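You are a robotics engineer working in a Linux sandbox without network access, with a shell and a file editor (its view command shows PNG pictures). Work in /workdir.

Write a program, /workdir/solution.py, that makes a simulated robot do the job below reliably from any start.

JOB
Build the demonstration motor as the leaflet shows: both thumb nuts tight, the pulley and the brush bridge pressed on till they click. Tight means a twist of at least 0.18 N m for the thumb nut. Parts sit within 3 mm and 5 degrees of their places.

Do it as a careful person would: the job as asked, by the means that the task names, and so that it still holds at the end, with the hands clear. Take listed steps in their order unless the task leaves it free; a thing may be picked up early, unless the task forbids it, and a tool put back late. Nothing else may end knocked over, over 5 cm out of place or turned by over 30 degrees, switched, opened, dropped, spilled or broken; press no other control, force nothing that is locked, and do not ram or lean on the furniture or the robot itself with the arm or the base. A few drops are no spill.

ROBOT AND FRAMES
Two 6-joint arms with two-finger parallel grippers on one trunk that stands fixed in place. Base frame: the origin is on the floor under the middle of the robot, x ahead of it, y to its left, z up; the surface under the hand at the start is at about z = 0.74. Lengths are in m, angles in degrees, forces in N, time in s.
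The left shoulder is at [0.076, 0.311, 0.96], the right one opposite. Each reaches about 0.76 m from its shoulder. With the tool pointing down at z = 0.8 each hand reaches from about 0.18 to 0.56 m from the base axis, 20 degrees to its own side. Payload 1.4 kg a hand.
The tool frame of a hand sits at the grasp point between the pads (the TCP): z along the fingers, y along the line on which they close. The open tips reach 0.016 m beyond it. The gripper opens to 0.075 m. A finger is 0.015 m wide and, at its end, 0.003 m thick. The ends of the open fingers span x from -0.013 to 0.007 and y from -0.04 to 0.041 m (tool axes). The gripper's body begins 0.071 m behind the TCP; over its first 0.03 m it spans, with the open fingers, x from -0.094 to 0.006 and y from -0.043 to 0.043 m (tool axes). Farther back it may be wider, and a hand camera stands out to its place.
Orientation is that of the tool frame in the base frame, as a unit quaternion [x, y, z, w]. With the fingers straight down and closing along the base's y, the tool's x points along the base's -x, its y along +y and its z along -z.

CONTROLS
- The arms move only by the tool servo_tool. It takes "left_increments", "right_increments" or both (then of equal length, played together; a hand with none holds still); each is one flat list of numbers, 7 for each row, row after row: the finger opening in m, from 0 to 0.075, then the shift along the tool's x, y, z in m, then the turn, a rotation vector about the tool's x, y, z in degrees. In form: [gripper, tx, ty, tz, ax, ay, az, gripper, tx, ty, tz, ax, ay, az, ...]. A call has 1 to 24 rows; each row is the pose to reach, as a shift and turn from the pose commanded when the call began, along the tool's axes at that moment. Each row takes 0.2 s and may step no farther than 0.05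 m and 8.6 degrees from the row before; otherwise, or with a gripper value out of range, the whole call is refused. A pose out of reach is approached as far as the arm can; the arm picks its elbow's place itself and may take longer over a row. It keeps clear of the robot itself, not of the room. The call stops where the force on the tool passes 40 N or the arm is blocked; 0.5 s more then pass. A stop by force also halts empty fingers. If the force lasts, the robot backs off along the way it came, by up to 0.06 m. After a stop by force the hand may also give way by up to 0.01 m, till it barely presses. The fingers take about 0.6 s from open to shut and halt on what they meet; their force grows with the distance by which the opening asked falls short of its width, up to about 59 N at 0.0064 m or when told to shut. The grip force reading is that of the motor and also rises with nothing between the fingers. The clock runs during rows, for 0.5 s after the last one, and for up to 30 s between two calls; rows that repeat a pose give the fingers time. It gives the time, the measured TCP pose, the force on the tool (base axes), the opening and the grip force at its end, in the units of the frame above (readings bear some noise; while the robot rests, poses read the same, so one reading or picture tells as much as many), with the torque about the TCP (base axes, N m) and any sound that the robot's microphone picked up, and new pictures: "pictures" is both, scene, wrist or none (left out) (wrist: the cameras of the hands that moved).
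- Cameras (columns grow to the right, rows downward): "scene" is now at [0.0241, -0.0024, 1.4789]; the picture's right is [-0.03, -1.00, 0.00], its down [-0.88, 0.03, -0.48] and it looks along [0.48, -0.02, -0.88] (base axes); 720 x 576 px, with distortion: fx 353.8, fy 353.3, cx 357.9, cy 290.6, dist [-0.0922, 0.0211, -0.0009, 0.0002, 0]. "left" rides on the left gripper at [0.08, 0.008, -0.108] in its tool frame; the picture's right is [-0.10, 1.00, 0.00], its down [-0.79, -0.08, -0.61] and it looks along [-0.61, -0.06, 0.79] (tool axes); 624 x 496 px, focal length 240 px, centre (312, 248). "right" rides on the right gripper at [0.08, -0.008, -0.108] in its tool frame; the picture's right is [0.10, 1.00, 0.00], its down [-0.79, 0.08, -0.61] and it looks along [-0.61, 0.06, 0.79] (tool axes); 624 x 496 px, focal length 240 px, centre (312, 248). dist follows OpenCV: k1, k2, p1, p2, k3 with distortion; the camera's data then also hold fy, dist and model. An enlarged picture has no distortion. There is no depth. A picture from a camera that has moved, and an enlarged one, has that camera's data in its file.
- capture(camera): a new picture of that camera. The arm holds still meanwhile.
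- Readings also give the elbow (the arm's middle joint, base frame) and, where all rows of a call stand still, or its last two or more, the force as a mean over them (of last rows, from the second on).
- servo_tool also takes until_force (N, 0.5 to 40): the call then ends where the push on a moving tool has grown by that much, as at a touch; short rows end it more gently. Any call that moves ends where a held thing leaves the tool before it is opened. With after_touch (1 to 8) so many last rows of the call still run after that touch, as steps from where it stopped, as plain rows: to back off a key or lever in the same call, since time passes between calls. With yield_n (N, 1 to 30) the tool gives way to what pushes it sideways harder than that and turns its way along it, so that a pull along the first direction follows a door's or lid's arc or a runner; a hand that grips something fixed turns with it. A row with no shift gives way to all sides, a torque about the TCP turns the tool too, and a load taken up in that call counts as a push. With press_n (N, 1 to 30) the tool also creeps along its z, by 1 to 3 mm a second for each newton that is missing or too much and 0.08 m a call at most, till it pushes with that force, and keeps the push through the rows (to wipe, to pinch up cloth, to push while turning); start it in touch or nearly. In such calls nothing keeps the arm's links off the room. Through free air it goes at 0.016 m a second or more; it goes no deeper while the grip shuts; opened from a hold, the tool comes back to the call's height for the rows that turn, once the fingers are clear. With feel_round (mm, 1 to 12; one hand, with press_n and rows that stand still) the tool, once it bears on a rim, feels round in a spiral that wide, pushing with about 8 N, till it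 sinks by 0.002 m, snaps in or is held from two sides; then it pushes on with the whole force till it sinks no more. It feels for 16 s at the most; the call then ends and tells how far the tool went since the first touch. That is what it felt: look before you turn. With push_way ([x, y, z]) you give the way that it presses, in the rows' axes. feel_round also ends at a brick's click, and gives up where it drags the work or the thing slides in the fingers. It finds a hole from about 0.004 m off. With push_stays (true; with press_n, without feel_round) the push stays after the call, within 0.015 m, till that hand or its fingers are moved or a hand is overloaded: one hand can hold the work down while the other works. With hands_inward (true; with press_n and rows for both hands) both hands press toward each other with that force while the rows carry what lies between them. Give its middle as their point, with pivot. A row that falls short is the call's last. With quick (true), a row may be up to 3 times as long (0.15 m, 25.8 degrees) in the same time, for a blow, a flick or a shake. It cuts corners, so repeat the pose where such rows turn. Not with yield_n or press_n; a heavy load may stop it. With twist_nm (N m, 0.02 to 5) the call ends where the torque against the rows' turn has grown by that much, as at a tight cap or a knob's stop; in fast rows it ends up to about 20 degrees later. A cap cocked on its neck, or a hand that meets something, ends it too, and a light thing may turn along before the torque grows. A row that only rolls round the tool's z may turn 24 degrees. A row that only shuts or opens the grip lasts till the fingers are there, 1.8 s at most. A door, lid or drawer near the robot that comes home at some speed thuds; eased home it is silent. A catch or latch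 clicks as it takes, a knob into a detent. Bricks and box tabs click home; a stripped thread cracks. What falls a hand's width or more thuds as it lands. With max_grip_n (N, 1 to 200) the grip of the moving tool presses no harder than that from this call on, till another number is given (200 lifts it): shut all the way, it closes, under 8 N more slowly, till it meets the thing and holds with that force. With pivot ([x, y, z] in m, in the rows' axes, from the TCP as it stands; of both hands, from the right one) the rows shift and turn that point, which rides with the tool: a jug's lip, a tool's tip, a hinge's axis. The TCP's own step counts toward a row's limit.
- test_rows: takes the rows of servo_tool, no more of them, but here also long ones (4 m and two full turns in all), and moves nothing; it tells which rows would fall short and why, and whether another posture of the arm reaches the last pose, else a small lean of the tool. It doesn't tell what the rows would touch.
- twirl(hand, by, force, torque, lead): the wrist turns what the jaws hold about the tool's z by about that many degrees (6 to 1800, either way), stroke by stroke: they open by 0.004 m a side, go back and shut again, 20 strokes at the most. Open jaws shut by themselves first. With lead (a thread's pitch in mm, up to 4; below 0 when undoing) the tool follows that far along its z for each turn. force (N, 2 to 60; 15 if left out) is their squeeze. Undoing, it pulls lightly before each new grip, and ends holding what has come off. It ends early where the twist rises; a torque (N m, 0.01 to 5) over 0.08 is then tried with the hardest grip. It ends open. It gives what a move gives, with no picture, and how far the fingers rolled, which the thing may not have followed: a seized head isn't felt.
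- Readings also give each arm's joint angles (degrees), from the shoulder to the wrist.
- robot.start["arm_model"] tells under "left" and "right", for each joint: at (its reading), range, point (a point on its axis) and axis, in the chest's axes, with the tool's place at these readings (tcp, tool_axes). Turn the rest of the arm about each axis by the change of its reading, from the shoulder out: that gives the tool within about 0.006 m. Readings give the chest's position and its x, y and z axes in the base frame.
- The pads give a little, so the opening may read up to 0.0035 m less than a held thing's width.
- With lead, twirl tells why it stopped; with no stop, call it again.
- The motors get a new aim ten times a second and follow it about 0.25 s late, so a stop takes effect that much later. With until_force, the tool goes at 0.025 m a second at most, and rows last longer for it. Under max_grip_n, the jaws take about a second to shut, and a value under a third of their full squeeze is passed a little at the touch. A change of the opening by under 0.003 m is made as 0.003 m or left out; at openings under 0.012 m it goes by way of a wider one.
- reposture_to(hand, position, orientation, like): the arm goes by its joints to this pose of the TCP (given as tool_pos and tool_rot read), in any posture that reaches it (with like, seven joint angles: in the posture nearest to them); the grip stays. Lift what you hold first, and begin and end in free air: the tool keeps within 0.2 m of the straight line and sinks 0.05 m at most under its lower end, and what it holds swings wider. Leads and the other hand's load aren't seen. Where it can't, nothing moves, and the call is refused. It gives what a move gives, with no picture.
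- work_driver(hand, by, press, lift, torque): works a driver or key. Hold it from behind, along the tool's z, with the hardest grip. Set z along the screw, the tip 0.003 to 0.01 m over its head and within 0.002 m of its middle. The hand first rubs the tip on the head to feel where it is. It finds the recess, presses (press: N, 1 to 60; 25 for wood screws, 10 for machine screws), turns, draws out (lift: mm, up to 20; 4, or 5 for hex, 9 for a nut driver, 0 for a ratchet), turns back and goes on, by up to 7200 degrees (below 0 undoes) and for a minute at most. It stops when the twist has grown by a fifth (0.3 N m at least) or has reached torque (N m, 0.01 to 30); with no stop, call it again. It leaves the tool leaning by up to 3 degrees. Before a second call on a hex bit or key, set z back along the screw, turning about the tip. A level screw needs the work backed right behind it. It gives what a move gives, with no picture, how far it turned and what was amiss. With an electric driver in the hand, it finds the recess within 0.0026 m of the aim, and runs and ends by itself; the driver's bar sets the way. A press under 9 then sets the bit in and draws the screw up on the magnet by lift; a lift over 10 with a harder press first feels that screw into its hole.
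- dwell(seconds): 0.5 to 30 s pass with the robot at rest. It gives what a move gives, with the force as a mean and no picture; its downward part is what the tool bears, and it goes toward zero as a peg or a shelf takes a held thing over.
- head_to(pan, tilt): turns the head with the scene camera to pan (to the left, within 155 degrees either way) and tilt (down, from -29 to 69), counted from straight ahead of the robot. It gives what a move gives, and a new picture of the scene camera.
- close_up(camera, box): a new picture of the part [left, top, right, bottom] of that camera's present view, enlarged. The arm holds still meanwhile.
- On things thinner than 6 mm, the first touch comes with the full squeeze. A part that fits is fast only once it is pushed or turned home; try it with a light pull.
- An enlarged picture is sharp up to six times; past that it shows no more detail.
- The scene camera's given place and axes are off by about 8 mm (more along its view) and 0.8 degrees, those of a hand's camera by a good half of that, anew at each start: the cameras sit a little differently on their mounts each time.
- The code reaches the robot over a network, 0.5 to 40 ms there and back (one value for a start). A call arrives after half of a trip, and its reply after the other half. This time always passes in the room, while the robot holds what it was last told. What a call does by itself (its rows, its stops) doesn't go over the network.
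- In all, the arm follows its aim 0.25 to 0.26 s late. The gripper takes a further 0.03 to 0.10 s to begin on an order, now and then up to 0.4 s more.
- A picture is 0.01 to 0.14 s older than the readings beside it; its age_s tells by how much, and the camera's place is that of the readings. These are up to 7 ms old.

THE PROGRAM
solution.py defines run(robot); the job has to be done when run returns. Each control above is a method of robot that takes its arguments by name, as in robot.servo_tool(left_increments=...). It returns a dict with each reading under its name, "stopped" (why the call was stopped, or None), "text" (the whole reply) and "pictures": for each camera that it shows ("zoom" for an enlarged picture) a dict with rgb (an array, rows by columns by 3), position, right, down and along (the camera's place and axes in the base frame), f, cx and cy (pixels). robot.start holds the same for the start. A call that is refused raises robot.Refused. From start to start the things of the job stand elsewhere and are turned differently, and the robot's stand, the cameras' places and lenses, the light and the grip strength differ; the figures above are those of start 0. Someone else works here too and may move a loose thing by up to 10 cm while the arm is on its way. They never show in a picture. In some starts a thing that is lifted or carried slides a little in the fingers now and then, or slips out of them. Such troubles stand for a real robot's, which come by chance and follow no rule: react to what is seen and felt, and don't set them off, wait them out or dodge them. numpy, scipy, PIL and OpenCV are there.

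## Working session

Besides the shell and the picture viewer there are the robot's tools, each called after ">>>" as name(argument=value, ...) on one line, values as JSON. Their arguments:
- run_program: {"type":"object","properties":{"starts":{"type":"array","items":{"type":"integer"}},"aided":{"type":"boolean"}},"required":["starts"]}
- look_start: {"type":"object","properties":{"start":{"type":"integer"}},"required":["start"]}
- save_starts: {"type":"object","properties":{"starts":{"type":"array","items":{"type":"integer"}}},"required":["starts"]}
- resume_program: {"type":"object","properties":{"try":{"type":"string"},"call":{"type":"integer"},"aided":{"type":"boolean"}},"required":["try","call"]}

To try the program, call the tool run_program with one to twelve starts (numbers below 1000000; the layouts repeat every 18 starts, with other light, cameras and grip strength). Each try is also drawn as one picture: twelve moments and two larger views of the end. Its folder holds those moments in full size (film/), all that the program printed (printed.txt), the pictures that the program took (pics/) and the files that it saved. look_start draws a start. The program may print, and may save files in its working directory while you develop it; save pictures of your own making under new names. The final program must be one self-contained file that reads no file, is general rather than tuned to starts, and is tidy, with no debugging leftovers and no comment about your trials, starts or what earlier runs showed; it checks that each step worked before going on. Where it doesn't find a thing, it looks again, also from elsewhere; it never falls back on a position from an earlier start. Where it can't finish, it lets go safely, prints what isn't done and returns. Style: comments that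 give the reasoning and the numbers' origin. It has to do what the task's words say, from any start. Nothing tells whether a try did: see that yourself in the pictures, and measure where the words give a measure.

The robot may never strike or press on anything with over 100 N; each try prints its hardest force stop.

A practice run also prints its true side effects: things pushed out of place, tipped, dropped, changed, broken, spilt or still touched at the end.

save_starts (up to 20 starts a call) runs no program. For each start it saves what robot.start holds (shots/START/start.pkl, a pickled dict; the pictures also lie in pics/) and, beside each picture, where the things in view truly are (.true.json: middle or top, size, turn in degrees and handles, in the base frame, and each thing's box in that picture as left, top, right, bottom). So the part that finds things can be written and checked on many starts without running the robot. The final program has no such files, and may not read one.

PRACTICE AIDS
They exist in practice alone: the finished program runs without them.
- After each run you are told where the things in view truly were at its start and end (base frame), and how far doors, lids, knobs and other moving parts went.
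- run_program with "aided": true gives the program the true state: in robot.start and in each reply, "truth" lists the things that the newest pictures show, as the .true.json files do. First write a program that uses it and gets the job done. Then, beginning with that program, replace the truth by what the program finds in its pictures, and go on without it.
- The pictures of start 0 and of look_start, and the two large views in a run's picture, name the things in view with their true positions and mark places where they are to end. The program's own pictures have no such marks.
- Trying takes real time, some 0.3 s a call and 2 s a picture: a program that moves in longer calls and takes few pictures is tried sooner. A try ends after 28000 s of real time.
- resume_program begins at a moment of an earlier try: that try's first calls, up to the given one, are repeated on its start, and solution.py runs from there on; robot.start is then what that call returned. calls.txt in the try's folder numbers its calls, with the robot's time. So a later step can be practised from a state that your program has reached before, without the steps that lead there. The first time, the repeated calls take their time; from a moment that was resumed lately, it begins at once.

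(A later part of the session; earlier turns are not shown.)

```bash
cd /workdir && cat src/e_world.py src/f_arm.py
```

```text
# ---------------------------------------------------------------- what lies on the table

class Thing:
    """A thing with its pose; T is None while it isn't known where it is."""

    def __init__(self, kind):
        self.kind, self.T, self.seat, self.held = kind, None, None, False

    @property
    def middle(self):
        return apply(self.T, self.kind.middle)

    @property
    def body(self):
        return self.kind.shape, self.T


def top_view(views, grain=0.0012):
    """Pictures from one eye, joined as if that camera looked straight down on the table."""
    eye = views[0].eye
    size = (int(1.4 / grain), int(0.7 / grain))         # y from 0.65 to -0.75, x from 0.82 to 0.12
    f = (eye[2] - TABLE) / grain
    top = View({'rgb': np.zeros((*size[::-1], 3), np.uint8), 'f': f, 'cx': (0.65 - eye[1]) / grain, 'cy': (0.82 - eye[0]) / grain},
               pose(eye, np.array([(0, -1, 0), (-1, 0, 0), (0, 0, -1)]).T), views[0].white)
    rays = top.ray(np.dstack(np.meshgrid(np.arange(size[0]), np.arange(size[1]))))
    best = np.full(size[::-1], -1e9)
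    for view in views:
        uv = view.project(eye + rays).astype(np.float32)
        inner = np.minimum(uv, view.size - 1 - uv).min(2)
        use = (inner > best) & (inner > 0)
        top.rgb[use], best[use] = cv2.remap(view.rgb, uv, None, cv2.INTER_CUBIC)[use], inner[use]
    return top


def polygon(mask):
    return cv2.approxPolyDP(cv2.convexHull(cv2.findNonZero(mask.astype(np.uint8))), 4, True)[:, 0]


def lies_flat(kind, T, within=3.0):
    up = np.abs(T[2, :3])
    return (max(up[2], math.hypot(up[0], up[1])) if kind.round else up.max()) > math.cos(math.radians(within))


class World:
    def __init__(self):
        self.base = Thing(BASE)
        # Tall things come first, since they may hide the low ones.
        self.parts = [Thing(k) for k in (ARMATURE, RED, BLUE, POST, POST, BRIDGE, PULLEY, BAR, BAR, NUT, NUT)]
        self.table, self.boards, self.cradle, self.leaflet = None, [], None, None
        self.extra = []                                 # the hand, while its camera's picture is searched

    def bodies(self, but=()):
        things = [t.body for t in [self.base, *self.parts] if t.T is not None and not t.held and t not in but]
        return things + [b for b in (self.cradle, self.leaflet) if b] + self.extra

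    def put(self, part, T):
        part.T = T
        if part.kind is ARMATURE and self.cradle is None and abs(T[2, 3] - BOARD - 0.030) < 0.002:
            along = unit(T[:3, 2] * (1, 1, 0))
            self.cradle = CRADLE, pose(T[:3, 3], np.array([-UP, np.cross(along, -UP), along]).T)

    def room(self, body, but=(), far=0.03, graze=0.0):
        """The least gap (m), up to far, between a (shape, pose) pair and everything else. The
        table and the boards count as graze lower, since a fingertip may brush them."""
        P = apply(body[1], body[0].corners)
        low, high = P.min(0) - far, P.max(0) + far
        least = min(far, P[:, 2].min() - TABLE + graze)
        for other in self.bodies(but) + [(shape, shifted(T, -graze * UP)) for shape, T in self.boards]:
            Q = apply(other[1], other[0].corners)
            if np.all(Q.max(0) > low) and np.all(Q.min(0) < high):
                least = min(least, clearance(body, other, far))
        return least

    def move_base(self, T):
        self.base.T = pose((*T[:2, 3], PLATE)) @ rot('z', yaw_of(T))
        for part in self.parts:
            if part.seat:
                part.T = self.base.T @ part.seat.T

    def ground(self, P, plate=True):
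        """The height of the table, a board or the base's plate under these points."""
        z = np.full(len(P), TABLE)
        slabs = [(shape.corners.max(0), T, BOARD) for shape, T in self.boards]
        if plate and self.base.T is not None:
            slabs.append((BASE.high, self.base.T, PLATE))
        for half, T, height in slabs:
            z[np.all(np.abs(apply(inv(T), P)[:, :2]) < half[:2], axis=1)] = height
        return z

    def rested(self, kind, T, eye):
        """The pose, moved along the line of sight till the thing rests on what is under it: one
        picture tells a thing's direction well, but its distance badly."""
        for _ in range(2):
            P, ray = apply(T, kind.shape.P), apply(T, kind.middle) - eye
            # Points within 2 mm of a board's edge may as well lie beside it.
            under = np.min([self.ground(P + d) for d in np.c_[circle(0.002, 4), np.zeros(4)]], axis=0)
            lift = (under - P[:, 2]).max()
            if kind is ARMATURE and abs(T[2, 2]) < 0.05 and under.max() == BOARD:
                lift = BOARD + 0.030 - T[2, 3]          # its axis in the cradle
            T = shifted(T, ray * lift / ray[2])
        return T

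    def propped(self, thing, T):
        """Whether a board's edge or another thing is near enough to hold this one at a slant."""
        P = apply(T, thing.kind.shape.P[::3])
        under = [self.ground(P + d) for d in np.c_[circle(0.003, 4), np.zeros(4)]]
        return np.ptp(under) > 0 or any(depth_in(shape, apply(inv(S), P)).max() > -0.004 for shape, S in self.bodies([thing]))

    def refine(self, thing, T, view, reach=0.004, others=None):
        kind, others = thing.kind, self.bodies([thing]) if others is None else others
        for _ in range(2):
            T = T if kind is BASE else self.rested(kind, T, view.eye)
            found = fit(kind.shape, T, [view], others, reach, (T, (0.01, 0.01, 0.02 if kind is BASE else 0.002, 10, 10, 10)))
            T, reach = found.T, 0.002
            if found.support < 0.4:
                break
        found = self.judge(kind, right_way_up(kind, found, view, others), view, others)
        if kind is not BASE and np.linalg.norm(view.eye - T[:3, 3]) > 0.45:
            found.T = self.rested(kind, found.T, view.eye)
        if not lies_flat(kind, T):
            found.support *= 0.97 if self.propped(thing, found.T) else 0.85
        return found

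    @staticmethod
    def judge(kind, found, view, others):
        """Lowers a fit's support where little of the thing is in sight or its colour is wrong."""
        P = apply(found.T, kind.shape.filling)
        uv = view.project(P)
        seen = view.inside(uv) & ~hidden(view.eye, P, others)
        colour = view.smooth(1)[tuple(uv[seen].astype(int).T[::-1])]
        share = kind.paint(*tones(colour, view.white)).mean() if seen.any() else 0.0
        found.support *= min(1.0, 0.6 + share) * min(1.0, 0.4 + 1.5 * seen.mean())
        if kind is BASE:                                # red and blue on the right sides?
            uv = view.project(apply(found.T, [[(x * MM, k * (POCKET_Y + y) * MM, 0.011) for x in range(-10, 36, 5) for y in (-12, 12)]
                                              for k in (-1, 1)]))
            uv = np.clip(uv, 0, view.size - 1).astype(int)
            r, b, _ = tones(view.smooth(1)[uv[..., 1], uv[..., 0]], view.white)
            found.support *= 1.0 if (r - b)[0].mean() > (r - b)[1].mean() + 0.3 else 0.5
        return found

    def near(self, thing, view, centre, reach):
        """The best fit within reach of centre: lying flat, if that fits well, else in any attitude."""
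        kind, others, best = thing.kind, self.bodies([thing]), Fit(None, -1)
        flat = np.abs(kind.attitudes[:, 2]).max(1) > 0.999
        for attitudes in (kind.attitudes[flat], kind.attitudes[~flat]):
            if len(attitudes) and best.support < 0.87:
                for T in search(kind, attitudes, view, centre, reach, others):
                    best = max(best, self.refine(thing, T, view, 0.003 + 0.04 * kind.radius, others), key=lambda f: f.support)
        return best

    def find(self, thing, view, tries=4):
        """The best fit of a thing at the largest patches of its colour that nothing else explains."""
        kind = thing.kind
        height = PLATE + BASE.middle[2] if kind is BASE else BOARD + 0.5 * np.median(kind.size)
        px = view.f / np.linalg.norm(view.on_level(view.size / 2, height) - view.eye)
        # A part may lie on the base's plate, so only what stands on the plate is left out.
        known = [(shape, T) for shape, T in self.bodies([thing]) if shape is not BASE.shape or kind in (RED, BLUE, BAR)]
        free = self.table_mask(view, height) * (1 - cv2.dilate(covered(view, known), np.ones((3, 3))))

        def density(paint, width):
            patch = cv2.morphologyEx(paint(*view.tones()) * free, cv2.MORPH_OPEN, np.ones((max(2, int(width * px)),) * 2))
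            return cv2.stackBlur(patch.astype(np.float32), (int(min(np.median(kind.size), 0.09) * px) * 2 + 1,) * 2)
        weight = density(kind.paint, 0.004)
        if kind is BASE:                                # white, with some red and some blue near
            weight *= np.minimum(1, 40 * np.sqrt(np.abs(density(RED.paint, 0) * density(BLUE.paint, 0))))
        best = Fit(None)
        for _ in range(tries):
            _, most, _, uv = cv2.minMaxLoc(weight)
            if most < 0.08 or best.support > GOOD_FIT:
                break
            found = self.near(thing, view, view.on_level(uv, height), 0.006 + 0.4 * kind.radius)
            best = max(best, found, key=lambda f: f.support)
            cv2.circle(weight, uv, int(0.9 * kind.radius * px), 0, -1)
        return best

    def on_table(self, P, margin=0.0):
        return (P[..., :2] @ self.table[:, :2].T + self.table[:, 2]).max(-1) < -margin

    def table_mask(self, view, height):
        uv = np.dstack(np.meshgrid(*(np.arange(0, n, 4) + 1.5 for n in view.size)))
        mask = self.on_table(view.on_level(uv, height), 0.003) & (view.ray(uv)[..., 2] < 0)
        return cv2.resize(mask.astype(np.uint8), tuple(view.size), interpolation=cv2.INTER_NEAREST)

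    def find_table(self, top):
        mask = cv2.morphologyEx(is_table(*top.tones()).astype(np.uint8), cv2.MORPH_OPEN, np.ones((7, 7)))
        _, labels, stats, _ = cv2.connectedComponentsWithStats(mask)
        large = np.flatnonzero(stats[1:, 4] > 0.1 * stats[1:, 4].max()) + 1
        self.table = ConvexHull(top.on_level(polygon(np.isin(labels, large)), TABLE)[:, :2]).equations

    def find_leaflet(self, top):
        """The leaflet is the white sheet that runs out of the far side of the top view."""
        self.leaflet = None
        mask = BASE.paint(*top.tones()) & (cv2.dilate(covered(top, self.bodies()), np.ones((7, 7))) == 0)
        mask &= self.table_mask(top, TABLE) > 0
        mask = cv2.morphologyEx(cv2.morphologyEx(mask.astype(np.uint8), cv2.MORPH_OPEN, np.ones((3, 3))), cv2.MORPH_CLOSE, np.ones((5, 5)))
        _, labels, stats, _ = cv2.connectedComponentsWithStats(mask)
        far = [i for i in range(1, len(stats)) if stats[i, 1] < 12 and stats[i, 4] > 500]
        if far:
            hull = top.on_level(polygon(np.isin(labels, far)), TABLE)
            a, b = max(zip(hull, np.roll(hull, 1, 0)), key=lambda ab: abs(ab[0][1] - ab[1][1]) * (ab[0][0] + ab[1][0] < 2 * hull[:, 0].max() - 0.01))
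            sheet = Shape(20)                           # 0.42 m wide, 0.265 m tall, leaning back
            sheet.box(-4, 190, -218, 218, 0, 2)
            sheet.solid([(x, y, z) for y in (-218, 218) for x, z in ((-4, 0), (190, 0), (50, 270), (130, 270))])
            self.leaflet = sheet.done(), pose((a + b) / 2) @ rot('z', wrap(math.degrees(math.atan2(*(b - a)[1::-1])) + 90, 180))

    def find_boards(self, top):
        tone = top.tones()
        plate = cv2.dilate(covered(top, [b for b in (self.base.body, self.leaflet) if b]), np.ones((7, 7)))
        self.boards = []
        for paint in (is_green_board, is_cream_board):
            mask = cv2.morphologyEx((paint(*tone) & (plate == 0)).astype(np.uint8), cv2.MORPH_OPEN, np.ones((5, 5)))
            count, labels, stats, middles = cv2.connectedComponentsWithStats(mask)
            patches = [i for i in range(1, count) if stats[i, 4] > 300 and self.on_table(top.on_level(middles[i], BOARD))]
            if patches:
                main = max(patches, key=lambda i: stats[i, 4])
                pieces = [i for i in patches if np.linalg.norm(middles[i] - middles[main]) < 150]
                P = top.on_level(np.argwhere(np.isin(labels, pieces))[:, ::-1], BOARD)[:, :2]
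                middle, (a, b), angle = cv2.minAreaRect((P / MM).astype(np.float32))
                slab = Shape(10)
                slab.box(-a / 2 - 1.5, a / 2 + 1.5, -b / 2 - 1.5, b / 2 + 1.5, 0, 6)     # blur trims the patch
                self.boards.append((slab.done(), pose((middle[0] * MM, middle[1] * MM, TABLE)) @ rot('z', angle)))


GOOD_FIT, FAIR_FIT = 0.78, 0.6      # right fits find 0.8 to 0.95 of their edges, wrong ones under 0.6


def right_way_up(kind, found, view, others):
    """A post's top has the brass of the bearing, and a magnet's letter stands nearer its top."""
    if kind is POST:
        spots = [(x, y, z) for x in (-9, 9) for y in (-5, 0, 5) for z in (46.5 if y == 0 else 50,)]
        spots += [(x, y, 53.5) for x in (-6, 0, 6) for y in (-5, 5)]
        def mark(r, b, v): return np.clip(-b, 0, 1)
    elif kind in (RED, BLUE):
        spots = [(x, y, z) for x in range(-10, 11, 2) for y in (-10, 10) for z in range(46, 59, 2)]
        def mark(r, b, v): return np.clip(1 - 2 * np.hypot(r, b), 0, 1)
    else:
        return found
    marks = []
    for T in (found.T, found.T @ pose(kind.middle) @ rot('x', 180) @ pose(-kind.middle)):
        P = apply(T, np.array(spots) * MM)
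        uv = view.project(P)
        seen = view.inside(uv) & ~hidden(view.eye, P, [(kind.shape, T), *others], 0.0012)
        colour = view.smooth(1)[tuple(np.rint(uv[seen]).astype(int).T[::-1])]
        marks.append((mark(*tones(colour, view.white)).mean() if seen.any() else 0.12 * (kind is POST), T))
    if marks[1][0] > marks[0][0] + 0.03:
        found.T = marks[1][1]
    return found


def plate_white(view, T):
    """The plate's colour, from spots of it that nothing stands on."""
    uv = view.project(apply(T, [(x * MM, y * MM, 0) for x in range(-115, 116, 10) for y in (-58, -40, 40, 58) if abs(x - 12) > 40]))
    uv = uv[view.inside(uv)].astype(int)
    colours = view.smooth(1)[uv[:, 1], uv[:, 0]]
    return np.median(colours[colours.min(1) >= np.median(colours.min(1))], axis=0)


def rough_white(view):
    """The brightest twelfth of the middle of a top view is plate and cream board."""
    h, w = view.rgb.shape[:2]
    colours = view.rgb[h // 4:3 * h // 4:3, w // 4:4 * w // 5:3].reshape(-1, 3).astype(np.float32)
    return np.median(colours[colours.min(1) > np.percentile(colours.min(1), 92)], axis=0)


def levelling(T, eye):
    """The correction of a camera's pose that puts the base, as it saw it, flat on the table."""
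    tilt = pose(eye, level(T[:3, 2])) @ pose(-eye)
    return shifted(tilt, (0, 0, PLATE - (tilt @ T)[2, 3]))


# ---------------------------------------------------------------- the arms
# The numbers below were measured by comparing the readings with what the hand cameras saw.

GIVE = np.array([0, 0.089, 0.056, 0.5, 0.55, 0])        # degrees that each joint bends per N m
BAND = np.array([0.17, 0.45, 0.3, 0.25, 0.3, 0.25])     # degrees by which friction holds it back
STIFF = np.array([80, 80, 80, 10, 10, 10])              # N m that each motor pulls per radian off its aim
# What differs from start to start: six joint offsets (degrees), the shift of the scene camera's
# frame against the arm's (mm), and the hand camera's shift (mm) and turn (degrees) on its mount.
ERRORS = np.r_[0.5, -0.9, 0, 0, 0, 0, [0] * 9]
ERROR_SPREAD = np.r_[1.3, 0.7, 0.9, 3, 2.5, 3, 10, 10, 4, [3.5] * 3, [0.5] * 3]
MOUNT = {hand: pose((0.0797, 0.0078 * k, -0.1086)) @ rot('z', 90 + 5.6 * k) @ rot('x', -37.75) for hand, k in SIDE.items()}
OPEN = 0.075
PADS = np.array([0, 0, 0.008])                          # the middle of the fingertips' pads


class Trouble(Exception):
    """A step didn't go as planned."""


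def joint_axes(frames):
    """A point on each joint's axis, and its direction."""
    shoulder, elbow, pitch, wrist, _ = frames
    return (np.array([apply(shoulder, (-SHOULDER_R, 0, 0))] + [T[:3, 3] for T in (shoulder, elbow, pitch, wrist, wrist)]),
            np.array([UP, shoulder[:3, 1], elbow[:3, 1], pitch[:3, 1], -wrist[:3, 0], -wrist[:3, 2]]))


def jacobian(hand, q, point=(0, 0, 0)):
    """How a point of the tool shifts (m) and turns (radians) for a radian of each joint."""
    frames = links(hand, q)
    places, axes = joint_axes(frames)
    return np.vstack([np.cross(axes, apply(frames[-1], point) - places).T, axes.T])


def sag(hand, q):
    """How far the joints bend under the arm's own weight, taken as five point masses (kg)."""
    shoulder, elbow, pitch, wrist, tcp = frames = links(hand, q)
    masses = np.array([apply(shoulder, (0, 0, 0.13)), apply(elbow, (0.13, 0, 0.05)), apply(pitch, (0, 0, -0.05)),
                       wrist[:3, 3], apply(tcp, (-0.03, 0, -0.1))])
    places, axes = joint_axes(frames)
    borne = 9.81 * np.triu(np.tile([1.2, 1.0, 0.4, 0.3, 0.8], (6, 1)), -1)
    lever = borne @ masses - borne.sum(1, keepdims=True) * places
    return GIVE * (lever[:, 0] * axes[:, 1] - lever[:, 1] * axes[:, 0])


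def small_pose(x):
    return pose(x[:3] * MM, turn(np.radians(x[3:])))


def eased(n):
    t = np.arange(1, n + 1) / n
    return 0.3 * t + 0.7 * t * t * (3 - 2 * t)


class Arm:
    """One arm. Its poses are true ones, in the frame of the scene camera; its joint angles are
    those that the motors read."""

    def __init__(self, robot, hand):
        self.robot, self.hand, self.errors = robot, hand, ERRORS.copy()
        self.opening, self.load, self.grasp = OPEN, None, None      # grasp: the load's pose in the tool
        self.hold, self.white = None, None
        self.lead = {1: BAND.copy(), -1: -BAND}                     # command less reading, by the way a joint goes
        self.take(robot.start)
        self.command, self.strained = self.q.copy(), np.zeros(6)

    def take(self, reply):
        self.reply = reply
        read = pose(reply[self.hand + '_tool_pos'], Rotation.from_quat(reply[self.hand + '_tool_rot']).as_matrix())
        q, finer = joints_read(self.hand, reply), ik(self.hand, read)
        self.q = finer if finer is not None and np.abs(finer - q).max() < 0.5 else q
        self.width = reply[self.hand + '_grip_width']
        self.force = np.array(reply.get(self.hand + '_mean force', reply[self.hand + '_ft_force']))

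    # ---- where the hand truly is

    def pose_at(self, q, errors=None, bent=None):
        errors = self.errors if errors is None else errors
        T = fk(self.hand, q + errors[:6] + (sag(self.hand, q) if bent is None else bent))
        return shifted(T, self.offset(errors))

    def offset(self, errors):
        """The joint offsets move the TCP least near this working posture."""
        key = errors[:9].tobytes()
        if getattr(self, 'offset_of', None) != key:
            q = ik(self.hand, pose((0.38, 0.3 * SIDE[self.hand], 0.8)) @ DOWN)
            self.offset_of = key
            self.shift = (fk(self.hand, q) - fk(self.hand, q + errors[:6] + sag(self.hand, q)))[:3, 3] + errors[6:9] * MM
        return self.shift

    def joints_for(self, T):
        q = ik(self.hand, shifted(T, -self.offset(self.errors)))
        if q is not None:
            q = q - self.errors[:6]
            return q - sag(self.hand, q)

    def spare(self, T):
        """About how many degrees the joints have left at this pose."""
        q = ik(self.hand, shifted(T, -self.offset(self.errors)))
        return -90.0 if q is None else slack(q - self.errors[:6])

    def reaches(self, T, spare=2.0):
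        return self.spare(T) > spare

    @property
    def T(self):
        return self.pose_at(self.q)

    @property
    def mount(self):
        return MOUNT[self.hand] @ small_pose(self.errors[9:])

    def shape(self, opening=None, camera=True):
        return make_hand(round((self.width if opening is None else opening) / MM) / 2, camera)

    def calibrate(self, sightings, fingers):
        """Fits the errors to sightings, each (joints, a thing's pose in the camera's frame, its
        pose on the table), and to the fit of the fingers in the camera's frame."""
        bends = [sag(self.hand, q) for q, _, _ in sightings]

        def misses(x):
            mount, out = MOUNT[self.hand] @ small_pose(x[9:]), [(x - ERRORS) / ERROR_SPREAD]
            for (q, seen, true), bent in zip(sightings, bends):
                T = self.pose_at(q, x, bent) @ mount @ seen
                out += [(T[:3, 3] - true[:3, 3]) / 0.0008, np.degrees(rotvec(T @ inv(true))) / 0.3]
            if fingers is not None:
                T = mount @ fingers
                out += [T[:3, 3] / 0.0003, np.degrees(rotvec(T)) / 0.5]
            return np.concatenate(out)
        self.errors = least_squares(misses, self.errors, loss='soft_l1', f_scale=2, x_scale=ERROR_SPREAD).x
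        return misses(self.errors)[len(ERRORS):]

    # ---- pictures

    def look(self, P=None, half=0.05, white=None):
        """A picture of the hand's camera: all of it, or enlarged to half (m) round a point."""
        camera = self.T @ self.mount
        if P is not None:
            X = apply(inv(camera), P)
            u, w = (312, 248) + 240 * X[:2] / max(X[2], 0.03), max(42, 240 * half / max(X[2], 0.03))
            if w < 220:
                u = np.clip(u, (1.26 * w, w), (624 - 1.26 * w, 496 - w))
                box = [int(v) for v in (u[0] - 1.26 * w, u[1] - w, u[0] + 1.26 * w, u[1] + w)]
                return View(self.robot.close_up(camera=self.hand, box=box)['pictures']['zoom'], camera, white)
        return View(self.robot.capture(camera=self.hand)['pictures'][self.hand], camera, white)

    # ---- moving

    def strain(self, q, push=None, bear=1.0):
        """How far the command must lead for the hand to bear that share of its load's weight and
        to push: with a force (N) and a torque (N m) in the base's axes, at the load or the pads."""
        wrench, point = np.zeros(6), PADS
        if self.load:
            wrench[2], point = 9.81 * self.load.kind.mass * bear, apply(self.grasp, self.load.kind.middle)
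        if push is not None:
            wrench[:len(push)] += push
        return np.degrees(wrench @ jacobian(self.hand, q, point) / STIFF)

    def commands(self, path, push, bear):
        """The command for each joint vector of a path: it leads by what friction takes away."""
        at, way, aim, out = self.q, np.zeros(6), self.command - self.strained, []
        before, after = self.strained - self.strain(self.q, push, bear), 0
        for i, q in enumerate(path):
            moves = np.abs(q - at) > 0.06
            way = np.where(moves, np.sign(q - at), way)
            aim = np.where(moves, q + np.where(way > 0, self.lead[1], self.lead[-1]), aim)
            at = np.where(moves, q, at)
            after = self.strain(q, push, bear) + before * max(0.0, 1 - (i + 1) / min(3, len(path)))
            out.append(np.clip(aim + after, Q_LOW, Q_HIGH))
        self.strained = after
        return out, way

    def send(self, commands, **how):
        """Plays joint commands as rows, split where a step would be longer than a row may be."""
        steps, last = [], self.command
        for q in commands:
            d, a = gap(fk(self.hand, last), fk(self.hand, q))
            n = 1 + int(max(d / 0.046, a / 8.0))
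            steps += [last + (q - last) * (i + 1) / n for i in range(n)]
            last = q
        for i in range(0, len(steps), 24):
            back, rows = inv(fk(self.hand, self.command)), []
            for q in steps[i:i + 24]:
                D = back @ fk(self.hand, q)
                rows += [self.opening, *D[:3, 3], *np.degrees(rotvec(D))]
            self.take(self.robot.servo_tool(**{self.hand + '_increments': [float(v) for v in rows]}, **how))
            self.command = steps[i:i + 24][-1]
            if self.reply['stopped'] or 'press_n' in how:
                self.command, self.strained = self.q.copy(), np.zeros(6)
                return self.reply['stopped']

    def follow(self, path, learn=True, push=None, bear=1.0, **how):
        """Runs along joint vectors; returns why it was stopped, if it was. learn: the way ends in
        free air, so what it falls short by tells how far the commands must lead."""
        commands, way = self.commands(path, push, bear)
        stopped = self.send(commands, **how)
        if learn and not stopped:
            short = np.clip(path[-1] - self.q, -0.6, 0.6)
            for k in (-1, 1):
                self.lead[k] = np.clip(self.lead[k] + short * np.where(way == k, 0.6, 0.25 * np.abs(way)), k * BAND - 1.5, k * BAND + 1.5)
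        return stopped

    def line(self, T, speed=0.06, start=None):
        """Joint vectors along the straight way to T, at about this speed (m/s)."""
        start = self.T if start is None else start
        d, a = gap(start, T)
        path = [self.joints_for(blend(start, T, t)) for t in eased(1 + int(max(d, a * 0.003) / (0.2 * speed)))]
        if min(map(slack, path)) < -3:
            raise Trouble('a straight move leaves the %s arm\'s reach' % self.hand)
        return path

    def swing(self, q0, q1):
        A, B = fk(self.hand, q0), fk(self.hand, q1)
        n = 1 + int(max(gap(A, B)[0] / 0.028, np.abs(q1 - q0).max() / 5))
        return [q0 + (q1 - q0) * t for t in eased(n)]

    def move(self, T, speed=0.06, **how):
        path = self.line(T, speed)
        return self.follow(path + path[-1:], **how)

    def miss(self, T, point, loose):
        """What is wrong with the tool's pose, in units of what matters: 0.5 mm at a point of it,
        five times that along the loose direction, and 0.5 degrees."""
        weigh = np.eye(6) / np.r_[[0.0005] * 3, [math.radians(0.5)] * 3]
        weigh[:3, :3] -= 0.8 * np.outer(loose, loose) / 0.0005
        now = self.T
        return weigh @ np.r_[apply(T, point) - apply(now, point), rotvec(T @ inv(now))], weigh

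    def settle(self, T, point=(0, 0, 0), loose=UP, within=1.5, tries=4):
        """Small corrections toward T. A joint that moves at all lands about 0.1 degrees off, so
        only those are moved that are worth it."""
        for _ in range(tries):
            miss, weigh = self.miss(T, point, loose)
            if np.linalg.norm(miss) < within:
                break
            J, best = weigh @ jacobian(self.hand, self.q, point) * np.pi / 180, (np.inf, None)
            for moved in itertools.product((0, 1), repeat=6):
                step = np.linalg.solve((J * moved).T @ (J * moved) + 0.3 * np.eye(6), (J * moved).T @ miss)
                left = np.sum((miss - J @ step) ** 2) + 0.01 * np.sum((J * moved) ** 2)
                best = min(best, (left, step), key=lambda b: b[0])
            if np.abs(best[1]).max() <= 0.06:
                break
            self.follow([self.q + best[1]] * 2)
        return np.linalg.norm(self.miss(T, point, loose)[0])

    def grip(self, opening, force=None):
        self.opening = opening
        self.send([self.command], **({'max_grip_n': force} if force else {}))
        return self.width
```

```bash
cd /workdir && cat src/g_cell.py src/h_grasp.py src/i_job.py
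```

```text
# ---------------------------------------------------------------- looking and getting about

class Cell:
    """The robot at its table: what it knows of the things there, and how its arms get round them."""

    def __init__(self, robot):
        self.robot, self.world = robot, World()
        self.arms = [Arm(robot, hand) for hand in SIDE]
        self.scene, self.levelled, self.white = None, np.eye(4), None

    # ---- free space

    def room(self, arm, T, opening=None, but=(), load=True, far=0.03):
        """The least gap (m) that the hand and its load would keep at this pose."""
        mine = [(arm.shape(opening), T)] + ([(arm.load.kind.shape, T @ arm.grasp)] if arm.load and load else [])
        return min(self.world.room(body, but, far) for body in mine)

    def route(self, arm, goal):
        """A way by the joints that keeps 15 mm off everything, or as much as its ends do."""
        def room(q):
            return self.room(arm, arm.pose_at(q), far=0.016)
        ends = [(arm.pose_at(q), min(0.015, room(q) - 0.001)) for q in (arm.q, goal)]

        def clear(q):
            T = arm.pose_at(q)
            return slack(q) > min(0, slack(arm.q) - 0.1) and room(q) >= min(0.015, *(r + 0.1 * gap(T, E)[0] for E, r in ends))
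        rng, up = np.random.default_rng(0), np.array([0, -1, 0, 0.6, 0, 0])
        routes = [[]] + [[arm.q + a * up, goal + b * up] for a, b in ((0, 8), (8, 0), (8, 8), (16, 16), (28, 28))]
        routes += [[q + rng.uniform(0, 30) * up + rng.normal(0, 10, 6) for q in (arm.q, goal)] for _ in range(40)]
        for via in routes:
            stops = [arm.q, *np.clip(np.reshape(via, (-1, 6)), Q_LOW + 1, Q_HIGH - 1), goal]
            path = [q for a, b in zip(stops, stops[1:]) for q in arm.swing(a, b)]
            if all(clear(q) and clear((p + q) / 2) for p, q in zip([arm.q] + path, path)):
                return path
        raise Trouble('no free way for the %s arm' % arm.hand)

    def travel(self, arm, goal):
        """Goes to a pose or to joint angles, round whatever is in the way."""
        q = arm.joints_for(goal) if goal.ndim == 2 else goal
        if slack(q) < -3:
            raise Trouble('out of the %s arm\'s reach' % arm.hand)
        if np.abs(q - arm.q).max() > 1.5 and arm.follow(self.route(arm, q) + [q], learn=False):
            raise Trouble('the %s arm was stopped on its way' % arm.hand)

    def park(self, *arms):
        """Swings the arms out to the sides, where they hide nothing from the scene camera."""
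        for arm in arms or self.arms:
            self.travel(arm, np.array([60.0 * SIDE[arm.hand], 5, 95, 80, 90, 0]))

    # ---- the scene camera

    def zoom(self, P, half):
        """The scene camera's picture, enlarged to half (m) round a point."""
        X = apply(inv(self.levelled @ camera_of(self.scene)), P)
        x, f = X[:2] / X[2], self.scene['f']
        u, w = (self.scene['cx'], self.scene['cy']) + f * x * (1 + self.scene['dist'][0] * x @ x), f * half / X[2]
        box = np.clip([*(u - w), *(u + w)], 0, self.scene['rgb'].shape[1::-1] * 2).astype(int).tolist()
        picture = self.robot.close_up(camera='scene', box=box)['pictures']['zoom']
        return View(picture, self.levelled @ camera_of(picture), self.white)

    def overview(self):
        return top_view([self.zoom((0.41, y, PLATE), 0.33) for y in (0.22, -0.3)])

    def first_look(self):
        """Finds the base and levels the scene camera by it, then finds all that stays in place."""
        world = self.world
        self.park()
        self.scene = self.robot.head_to(pan=0, tilt=60)['pictures']['scene']
        top = self.overview()
        top.white = self.white = rough_white(top)
        world.find_table(top)
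        world.find_leaflet(top)
        found = world.find(world.base, top)
        if found.support < 0.45:
            raise Trouble('the base is not to be seen')
        view = self.zoom(found.T[:3, 3], 0.15)
        T = fit(BASE.shape, found.T, [view], reach=0.008).T
        self.levelled, self.white = levelling(T, view.eye) @ self.levelled, plate_white(view, T)
        world.base.T = levelling(T, view.eye) @ T
        top = self.overview()
        world.find_table(top)
        world.find_leaflet(top)
        world.find_boards(top)
        for part in world.parts:
            self.spot(part, top)

    def spot(self, part, top):
        """Searches the top view for a part, and fits it in an enlarged picture."""
        world, part.T = self.world, None
        found = world.find(part, top)
        if found.T is not None:
            middle = apply(found.T, part.kind.middle)
            view = self.zoom(middle, 0.11)
            found = world.refine(part, found.T, view)
            if found.support < 0.87 or not lies_flat(part.kind, found.T):
                found = max(found, world.near(part, view, middle, 0.012), key=lambda f: f.support)
            if found.support > FAIR_FIT:
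                world.put(part, found.T)
        return found.support

    # ---- the hand cameras

    def viewpoint(self, arm, P, distance, yaw, tilt, roll=0.0):
        """The tool pose from which the hand's camera sees a point a little above its fingers."""
        T = rot('z', yaw) @ DOWN @ rot('y', tilt) @ rot('x', roll)
        camera = T @ arm.mount
        return shifted(T, P - distance * unit(camera[:3, 2] - 0.33 * camera[:3, 1]) - camera[:3, 3])

    def calibrate(self, arm, count=5):
        """Looks at the base from several postures, as unlike as may be, to learn the arm's errors."""
        base, rng = self.world.base.T, np.random.default_rng(0)
        postures = []
        for _ in range(600):
            T = self.viewpoint(arm, base[:3, 3], rng.uniform(0.22, 0.3), -SIDE[arm.hand] * 35 + rng.uniform(-130, 130),
                               rng.uniform(-30, 40), rng.uniform(-30, 30))
            if arm.reaches(T, 6) and len(postures) < 50 and self.room(arm, T, far=0.05) > 0.045:
                postures.append(arm.joints_for(T))
        chosen = [min(postures, key=lambda q: abs(q[4] - 90) + abs(q[5]))]
        while len(chosen) < count:
            chosen.append(max(postures, key=lambda q: min(np.linalg.norm((q - c) * (1, 1, 1, 1, 1.5, 0.6)) for c in chosen)))
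        sightings, finger_views, fingers = [], [], None
        for q in chosen[:1] + sorted(chosen[1:], key=lambda q: q[5]):
            self.travel(arm, q)
            view = arm.look(base[:3, 3], 0.15)
            others = self.world.bodies([self.world.base]) + [(arm.shape(camera=False), arm.T)]
            best = Fit(None)
            # The wrist may be off by 6 degrees either way, so the fit starts from a ring of guesses.
            for a in np.vstack([(0, 0), circle(3.3, 6), circle(6.5, 12)]):
                guess = view.T @ small_pose(np.r_[0, 0, 0, a, 0]) @ inv(view.T) @ base
                best = max(best, fit(BASE.shape, guess, [view], others, 0.012), key=lambda f: f.support)
                if best.support > GOOD_FIT:
                    break
            if best.support > 0.7:
                sightings.append((arm.q, inv(view.T) @ best.T, base))
                arm.white = plate_white(view, best.T)
            if len(finger_views) < 3:
                finger_views.append(arm.look(apply(arm.T, (0, 0, -0.005)), 0.05))
                views = [View(v.picture, np.eye(4)) for v in finger_views]
                fingers = fit(arm.shape(camera=False), inv(MOUNT[arm.hand]), views, reach=0.008,
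                              prior=(inv(MOUNT[arm.hand]), (0.004, 0.004, 0.004, 0.6, 0.6, 0.6)))
            miss = arm.calibrate(sightings, fingers.T)
            log('cal', arm.hand, q.round(), '%.2f %.2f' % (best.support, fingers.support), arm.errors.round(1), np.abs(miss).max().round(1))
        if len(sightings) < 3:
            raise Trouble('the %s hand\'s camera doesn\'t find the base' % arm.hand)


# ---------------------------------------------------------------- choosing grips

class Hold:
    """A way to grip a part: the tool's pose in the part's frame, the width between the pads, and
    a cost for how insecure it is."""

    def __init__(self, G, width, cost, lean):
        self.G, self.width, self.cost, self.lean = G, width, cost, lean


def make_holds(*faces):
    """faces: (closing axis, width, heights of the pads' middle, cost), in mm. The fingers come from
    every side in steps of 15 degrees, and may stop a little short to keep their tips off the table."""
    return [Hold(pose((0, 0, z * MM)) @ rot('z', 90 * (axis == 'x')) @ DOWN @ rot('y', lean) @ pose(-PADS - (0, 0, short * MM)),
                 width * MM, cost + 0.02 * short ** 2, lean)
            for axis, width, heights, cost in faces for z in heights for lean in range(-165, 181, 15) for short in (0, 2, 4, 6)]


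MAGNET_HOLDS = make_holds(('x', 50, (52, 35), 0), ('y', 20, (52, 35), 0))
HOLDS = {POST: make_holds(('y', 52, (38, 27), 0), ('x', 18, (38, 27), 0.2)),
         BAR: make_holds(('y', 52, (8,), 0.2), ('x', 18, (8,), 0)),
         NUT: make_holds(('y', 25.6, (11,), 0)),
         PULLEY: make_holds(('y', 34, (7.5,), 0)),
         ARMATURE: make_holds(('y', 44.4, (12,), 0)),
         RED: MAGNET_HOLDS, BLUE: MAGNET_HOLDS,
         BRIDGE: make_holds(('y', 52, (66, 45), 0), ('x', 16, (73,), 0.5))}


def turns(kind):
    """The turns after which a part does its job as before. A magnet keeps its letter up."""
    flips = twins(kind)[::2] if kind in (BAR, PULLEY) else [np.eye(4)]
    return np.array([F @ rot('z', a) for F in flips for a in range(0, 360, 15 if kind.round else 180)])


def aligned(kind, T, like):
    """Of the poses that look like T, the nearest to another."""
    T = min((T @ S for S in twins(kind)), key=lambda S: gap(S, like)[1] if not kind.round else -S[:3, 2] @ like[:3, 2])
    return pose(T[:3, 3], level(like[:3, 2], T[:3, 2]) @ like[:3, :3]) if kind.round else T


def squared(kind, T):
    """A round part's pose, turned about its axis till its y is level."""
    across = np.cross(UP, T[:3, 2])
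    if not kind.round or np.linalg.norm(across) < 0.05:
        return T
    return pose(T[:3, 3], np.array([np.cross(unit(across), T[:3, 2]), unit(across), T[:3, 2]]).T)


def way_out(G):
    """Upward, as nearly as the open fingers can leave a thing."""
    return unit(UP - G[2, 1] * G[:3, 1])


class Grip:
    """A hold at a place: the tool's pose there, how wide the fingers may open, and a score."""

    def __init__(self, hold, T, opening, score):
        self.hold, self.T, self.opening, self.score = hold, T, opening, score


class Site:
    """Tells which holds an arm can take or let go of on a part at one pose. stations: the shifts
    that it must be able to make from there with the part."""

    def __init__(self, cell, arm, part, T, stations=(0.05 * UP,), holds=None):
        self.cell, self.arm, self.part, self.T, self.stations = cell, arm, part, squared(part.kind, T), stations
        holds = holds or HOLDS[part.kind]
        poses = (self.T @ turns(part.kind))[None] @ np.array([hold.G for hold in holds])[:, None]
        tips = make_hand(15).corners
        ground = cell.world.ground(apply(self.T, [part.kind.middle]), plate=False)[0]
        fine = (poses[..., 2, 2] < -0.25) & (np.abs(poses[..., 2, 1]) < 0.75)
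        fine[fine] = (poses[fine][:, 2, :3] @ tips.T).min(1) + poses[fine][:, 2, 3] > min(ground, apply(self.T, part.kind.shape.corners)[:, 2].min()) + 0.0012
        self.poses = {hold: P[ok] for hold, P, ok in zip(holds, poses, fine) if ok.any()}
        self.reached, self.grips = {}, {}

    def bound(self, hold):
        """The best score that a hold could get here if nothing were in the way."""
        if hold not in self.reached:
            rated = []
            for G in self.poses.get(hold, ()):
                spare = self.arm.spare(G)
                spare = min([spare] + [self.arm.spare(shifted(G, d)) for d in self.stations if spare > 3])
                if spare > 3:
                    rated.append((min(spare, 20) / 15 + 1.5 * (-G[2, 2] - 1) - 3 * G[2, 1] ** 2, G))
            self.reached[hold] = sorted(rated, key=lambda r: -r[0])
        return self.reached[hold][0][0] if self.reached[hold] else -np.inf

    def grip(self, hold):
        if hold not in self.grips:
            self.bound(hold)
            best = None
            for score, G in self.reached[hold]:
                if best is None or score > best.score:
                    found = self.rate(hold, G, score)
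                    best = found if found and (best is None or found.score > best.score) else best
            self.grips[hold] = best
        return self.grips[hold]

    def rate(self, hold, G, score=0.0):
        best = None
        for play in (0.016, 0.008):
            opening = min(OPEN, hold.width + play)
            room = clearance((self.arm.shape(opening), G), (self.part.kind.shape, self.T), 0.004) + 0.005
            for out in (0, 0.015, 0.03, 0.05):
                if room > 0.002:
                    room = min(room, self.cell.world.room((self.arm.shape(opening), shifted(G, out * way_out(G))), [self.part], 0.008, 0.007))
            rated = score - 3 * (1 - min(room, 0.008) / 0.008) ** 2 - 40 * (0.016 - play)
            if room > 0.002 and (best is None or rated > best.score):
                best = Grip(hold, G, opening, rated)
            if room >= 0.007:
                break
        return best


def best_transfer(*sites):
    """The hold that does best at all these sites: its score and its grip at each, or None."""
    holds = [hold for hold in sites[0].poses if all(hold in site.poses for site in sites)]
    for site in sites:
        holds = [hold for hold in holds if site.bound(hold) > -np.inf]
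    best = None
    for bound, hold in sorted(((sum(site.bound(h) for site in sites) - h.cost, h) for h in holds), key=lambda b: -b[0]):
        if best and bound <= best[0] + 0.05:
            break
        if all(site.grip(hold) for site in sites):
            grips = [site.grip(hold) for site in sites]
            score = sum(grip.score for grip in grips) - hold.cost
            best = (score, *grips) if best is None or score > best[0] else best
    return best


# ---------------------------------------------------------------- the job

class Seat:
    """A part's place on the base (mm). It comes in against the direction out: entry is how far
    from its place it first meets the base, and clear how far it is free of everything."""

    def __init__(self, name, kind, place, entry, clear, R=np.eye(4), out=UP):
        self.name, self.kind, self.T = name, kind, pose(np.array(place) * MM) @ R
        self.entry, self.clear, self.out = entry * MM, clear * MM, np.array(out, float)


ALONG = rot('y', 90)
ENDS = (('commutator', -POST_X), ('pulley', POST_X))
# In the leaflet's order.
SEATS = ([Seat('post at the %s end' % end, POST, (x, 0, 0), STUD_TOP, 92) for end, x in ENDS]
         + [Seat('armature', ARMATURE, (0, 0, AXIS_Z), 8, 48, ALONG)]
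         + [Seat('bar at the %s end' % end, BAR, (x, 0, 54), STUD_TOP - 54, 38) for end, x in ENDS]
         + [Seat('thumb nut at the %s end' % end, NUT, (x, ROD_Y, 66), STUD_TOP - 66, 32) for end, x in ENDS]
         + [Seat('pulley', PULLEY, (86.7, 0, AXIS_Z), 13.3, 32, ALONG, (1, 0, 0)),
            Seat('red magnet', RED, (POCKET_X, -POCKET_Y, 0), POCKET_TOP, 92),
            Seat('blue magnet', BLUE, (POCKET_X, POCKET_Y, 0), POCKET_TOP, 92),
            Seat('brush bridge', BRIDGE, (PIN_X, 0, 0), PIN_TOP, 95)])


class Handler(Cell):
    """Takes parts up, sees how they lie in the hand and sets them down."""

    def seat_site(self, arm, part, seat, base=None, holds=None):
        base = self.world.base.T if base is None else base
        holds = holds or [h for h in HOLDS[part.kind] if part.kind is not NUT or h.lean == 0]
        return Site(self, arm, part, base @ seat.T, (base[:3, :3] @ seat.out * seat.clear,), holds)

    def sight(self, arm, part):
        """Fits a part on the table in the hand camera's picture; returns its pose or None."""
        kind, world = part.kind, self.world
        view = arm.look(part.middle, kind.radius + 0.025, arm.white)
        world.extra = [(arm.shape(camera=False), arm.T)]
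        found = world.refine(part, part.T, view)
        if found.support < GOOD_FIT or not lies_flat(kind, found.T):
            found = max(found, world.near(part, view, part.middle, 0.015), key=lambda f: f.support)
        world.extra = []
        note('sight', view, [(kind.shape, found.T)], kind.name, '%.2f' % found.support, six(found.T @ inv(aligned(kind, part.T, found.T)))[3:], ((apply(found.T, kind.middle) - part.middle) / MM).round(1))
        return found.T if found.support > FAIR_FIT else None

    def pick(self, arm, part, grip):
        kind, world = part.kind, self.world
        if abs(arm.opening - grip.opening) > 0.002:
            arm.grip(grip.opening)
        self.travel(arm, shifted(grip.T, 0.05 * way_out(grip.T)))
        T = self.sight(arm, part)
        if T is None:
            part.T = None
            raise Trouble('the %s is not where it was' % kind.name)
        like = grip.T @ inv(grip.hold.G)
        moved = apart(kind, T, like)
        part.T, T = T, aligned(kind, T, like)
        G = T @ grip.hold.G
        if kind.round and abs(T[2, 2]) < 0.9:
            G = min((S @ grip.hold.G for S in squared(kind, T) @ turns(kind)), key=lambda S: gap(S, G)[1])
        if moved > 0.003 and not (moved < 0.012 and Site(self, arm, part, T).rate(grip.hold, G)):
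            raise Trouble('the %s lies otherwise than it seemed' % kind.name)
        tips = apply(G, arm.shape().corners)
        G = shifted(G, UP * max(0.0, (world.ground(tips, plate=False) + 0.0012 - tips[:, 2]).max()))
        arm.move(shifted(G, 0.018 * way_out(G)), 0.08)
        arm.settle(shifted(G, 0.018 * way_out(G)), within=3)
        arm.move(G, 0.04)
        arm.settle(G, loose=G[:3, 1], within=2.5, tries=2)
        if gap(arm.T, G)[0] > 0.005:
            arm.move(shifted(G, 0.05 * way_out(G)))
            raise Trouble('the fingers met something beside the %s' % kind.name)
        width = arm.grip(0.0)
        log('pick', arm.hand, kind.name, 'lean', grip.hold.lean, 'w %.1f/%.1f' % (width / MM, grip.hold.width / MM), six(inv(G) @ arm.T))
        if abs(width - grip.hold.width) > 0.005:
            arm.grip(grip.opening)
            arm.move(shifted(G, 0.05 * way_out(G)))
            raise Trouble('the fingers missed the %s' % kind.name)
        grasp = inv(arm.T) @ G @ inv(grip.hold.G)
        # Closing centres the part and squares it to the pads.
        across = grasp[:3, :3] @ grip.hold.G[:3, 1]
        middle = apply(grasp @ grip.hold.G, PADS)
        arm.grasp = pose(middle * (1, 0, 1), level(across, (0, 1, 0))) @ pose(-middle) @ grasp
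        arm.load, arm.hold, part.held = part, grip.hold, True
        arm.move(shifted(arm.T, 0.05 * UP), learn=False)
        log('lift', arm.force, (arm.q - arm.command + arm.strained).round(2), arm.reply['stopped'])
        self.inspect(arm)

    def inspect(self, arm, view=None):
        """Measures how the load lies in the fingers, since it may have slid."""
        kind = arm.load.kind
        if arm.width < arm.hold.width - 0.006:
            raise Trouble('the %s slipped out of the fingers' % kind.name)
        view = view or arm.look(apply(arm.T @ arm.grasp, kind.middle), kind.radius + 0.008)
        view, hand = View(view.picture, arm.mount, arm.white), [(arm.shape(camera=False), np.eye(4))]
        found = fit(kind.shape, arm.grasp, [view], hand, 0.003, (arm.grasp, (0.003, 0.0004, 0.003, 1.0, 6, 1.0)))
        note('held', view, [(kind.shape, found.T)] + hand, kind.name, '%.2f' % found.support, six(pose(apply(found.T, kind.middle) - apply(arm.grasp, kind.middle), (found.T @ inv(arm.grasp))[:3, :3])))
        arm.grasp = found.T

    def release(self, arm, opening, out=None):
        """Opens the fingers on a part that rests, and draws them off it."""
        part = arm.load
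        part.T, part.held = arm.T @ arm.grasp, False
        arm.follow([arm.q], learn=False, bear=0)
        arm.load = None
        arm.grip(opening)
        T = arm.T
        arm.move(shifted(T, way_out(T) * 0.045 if out is None else out), learn=False)

    def set_down(self, arm, grip):
        part, T = arm.load, grip.T @ inv(grip.hold.G)
        self.travel(arm, shifted(T, 0.035 * UP) @ inv(arm.grasp))
        self.inspect(arm)
        G = T @ inv(arm.grasp)
        arm.move(shifted(G, 0.008 * UP))
        arm.settle(shifted(G, 0.008 * UP), within=3)
        arm.move(shifted(G, -0.002 * UP), 0.03, learn=False, bear=0)
        log('down', six(inv(T) @ arm.T @ arm.grasp))
        self.release(arm, grip.opening)
        part.T = T

    def base_seen(self, arm, views):
        """The base's pose as this arm's camera tells it."""
        world = self.world
        others = world.bodies([world.base]) + [(arm.shape(camera=False), arm.T)]
        others += [(arm.load.kind.shape, arm.T @ arm.grasp)] if arm.load else []
        found = fit(BASE.shape, world.base.T, views, others, 0.005, (world.base.T, (0.004, 0.004, 0.002, 0.6, 0.6, 2)))
        note('base', views[0], [(BASE.shape, found.T)] + others[-2:], '%.2f' % found.support, found.count, six(inv(world.base.T) @ found.T))
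        return found.T

    def line_up(self, arm, seat, grip, back, rounds=3):
        """Brings the load to this far (m) before its seat, judged by pictures that show both."""
        kind = arm.load.kind
        turned = inv(self.world.base.T) @ grip.T @ inv(grip.hold.G)
        for i in range(rounds):
            self.inspect(arm)
            base = self.base_seen(arm, [arm.look(apply(self.world.base.T, seat.T[:3, 3]), 0.11)])
            out = base[:3, :3] @ seat.out
            G = base @ turned @ inv(arm.grasp)
            nose = apply(inv(G), apply(base, seat.T[:3, 3]))
            miss = np.linalg.norm(arm.miss(shifted(G, back * out), nose, out)[0])
            log('line', kind.name, '%.1f' % miss, six(inv(base @ turned) @ arm.T @ arm.grasp))
            if miss < 2:
                break
            if miss > 8:
                arm.move(shifted(G, back * out), 0.05)
            left = arm.settle(shifted(G, back * out), nose, out)
            log('left %.1f' % left)
        return G, out
```

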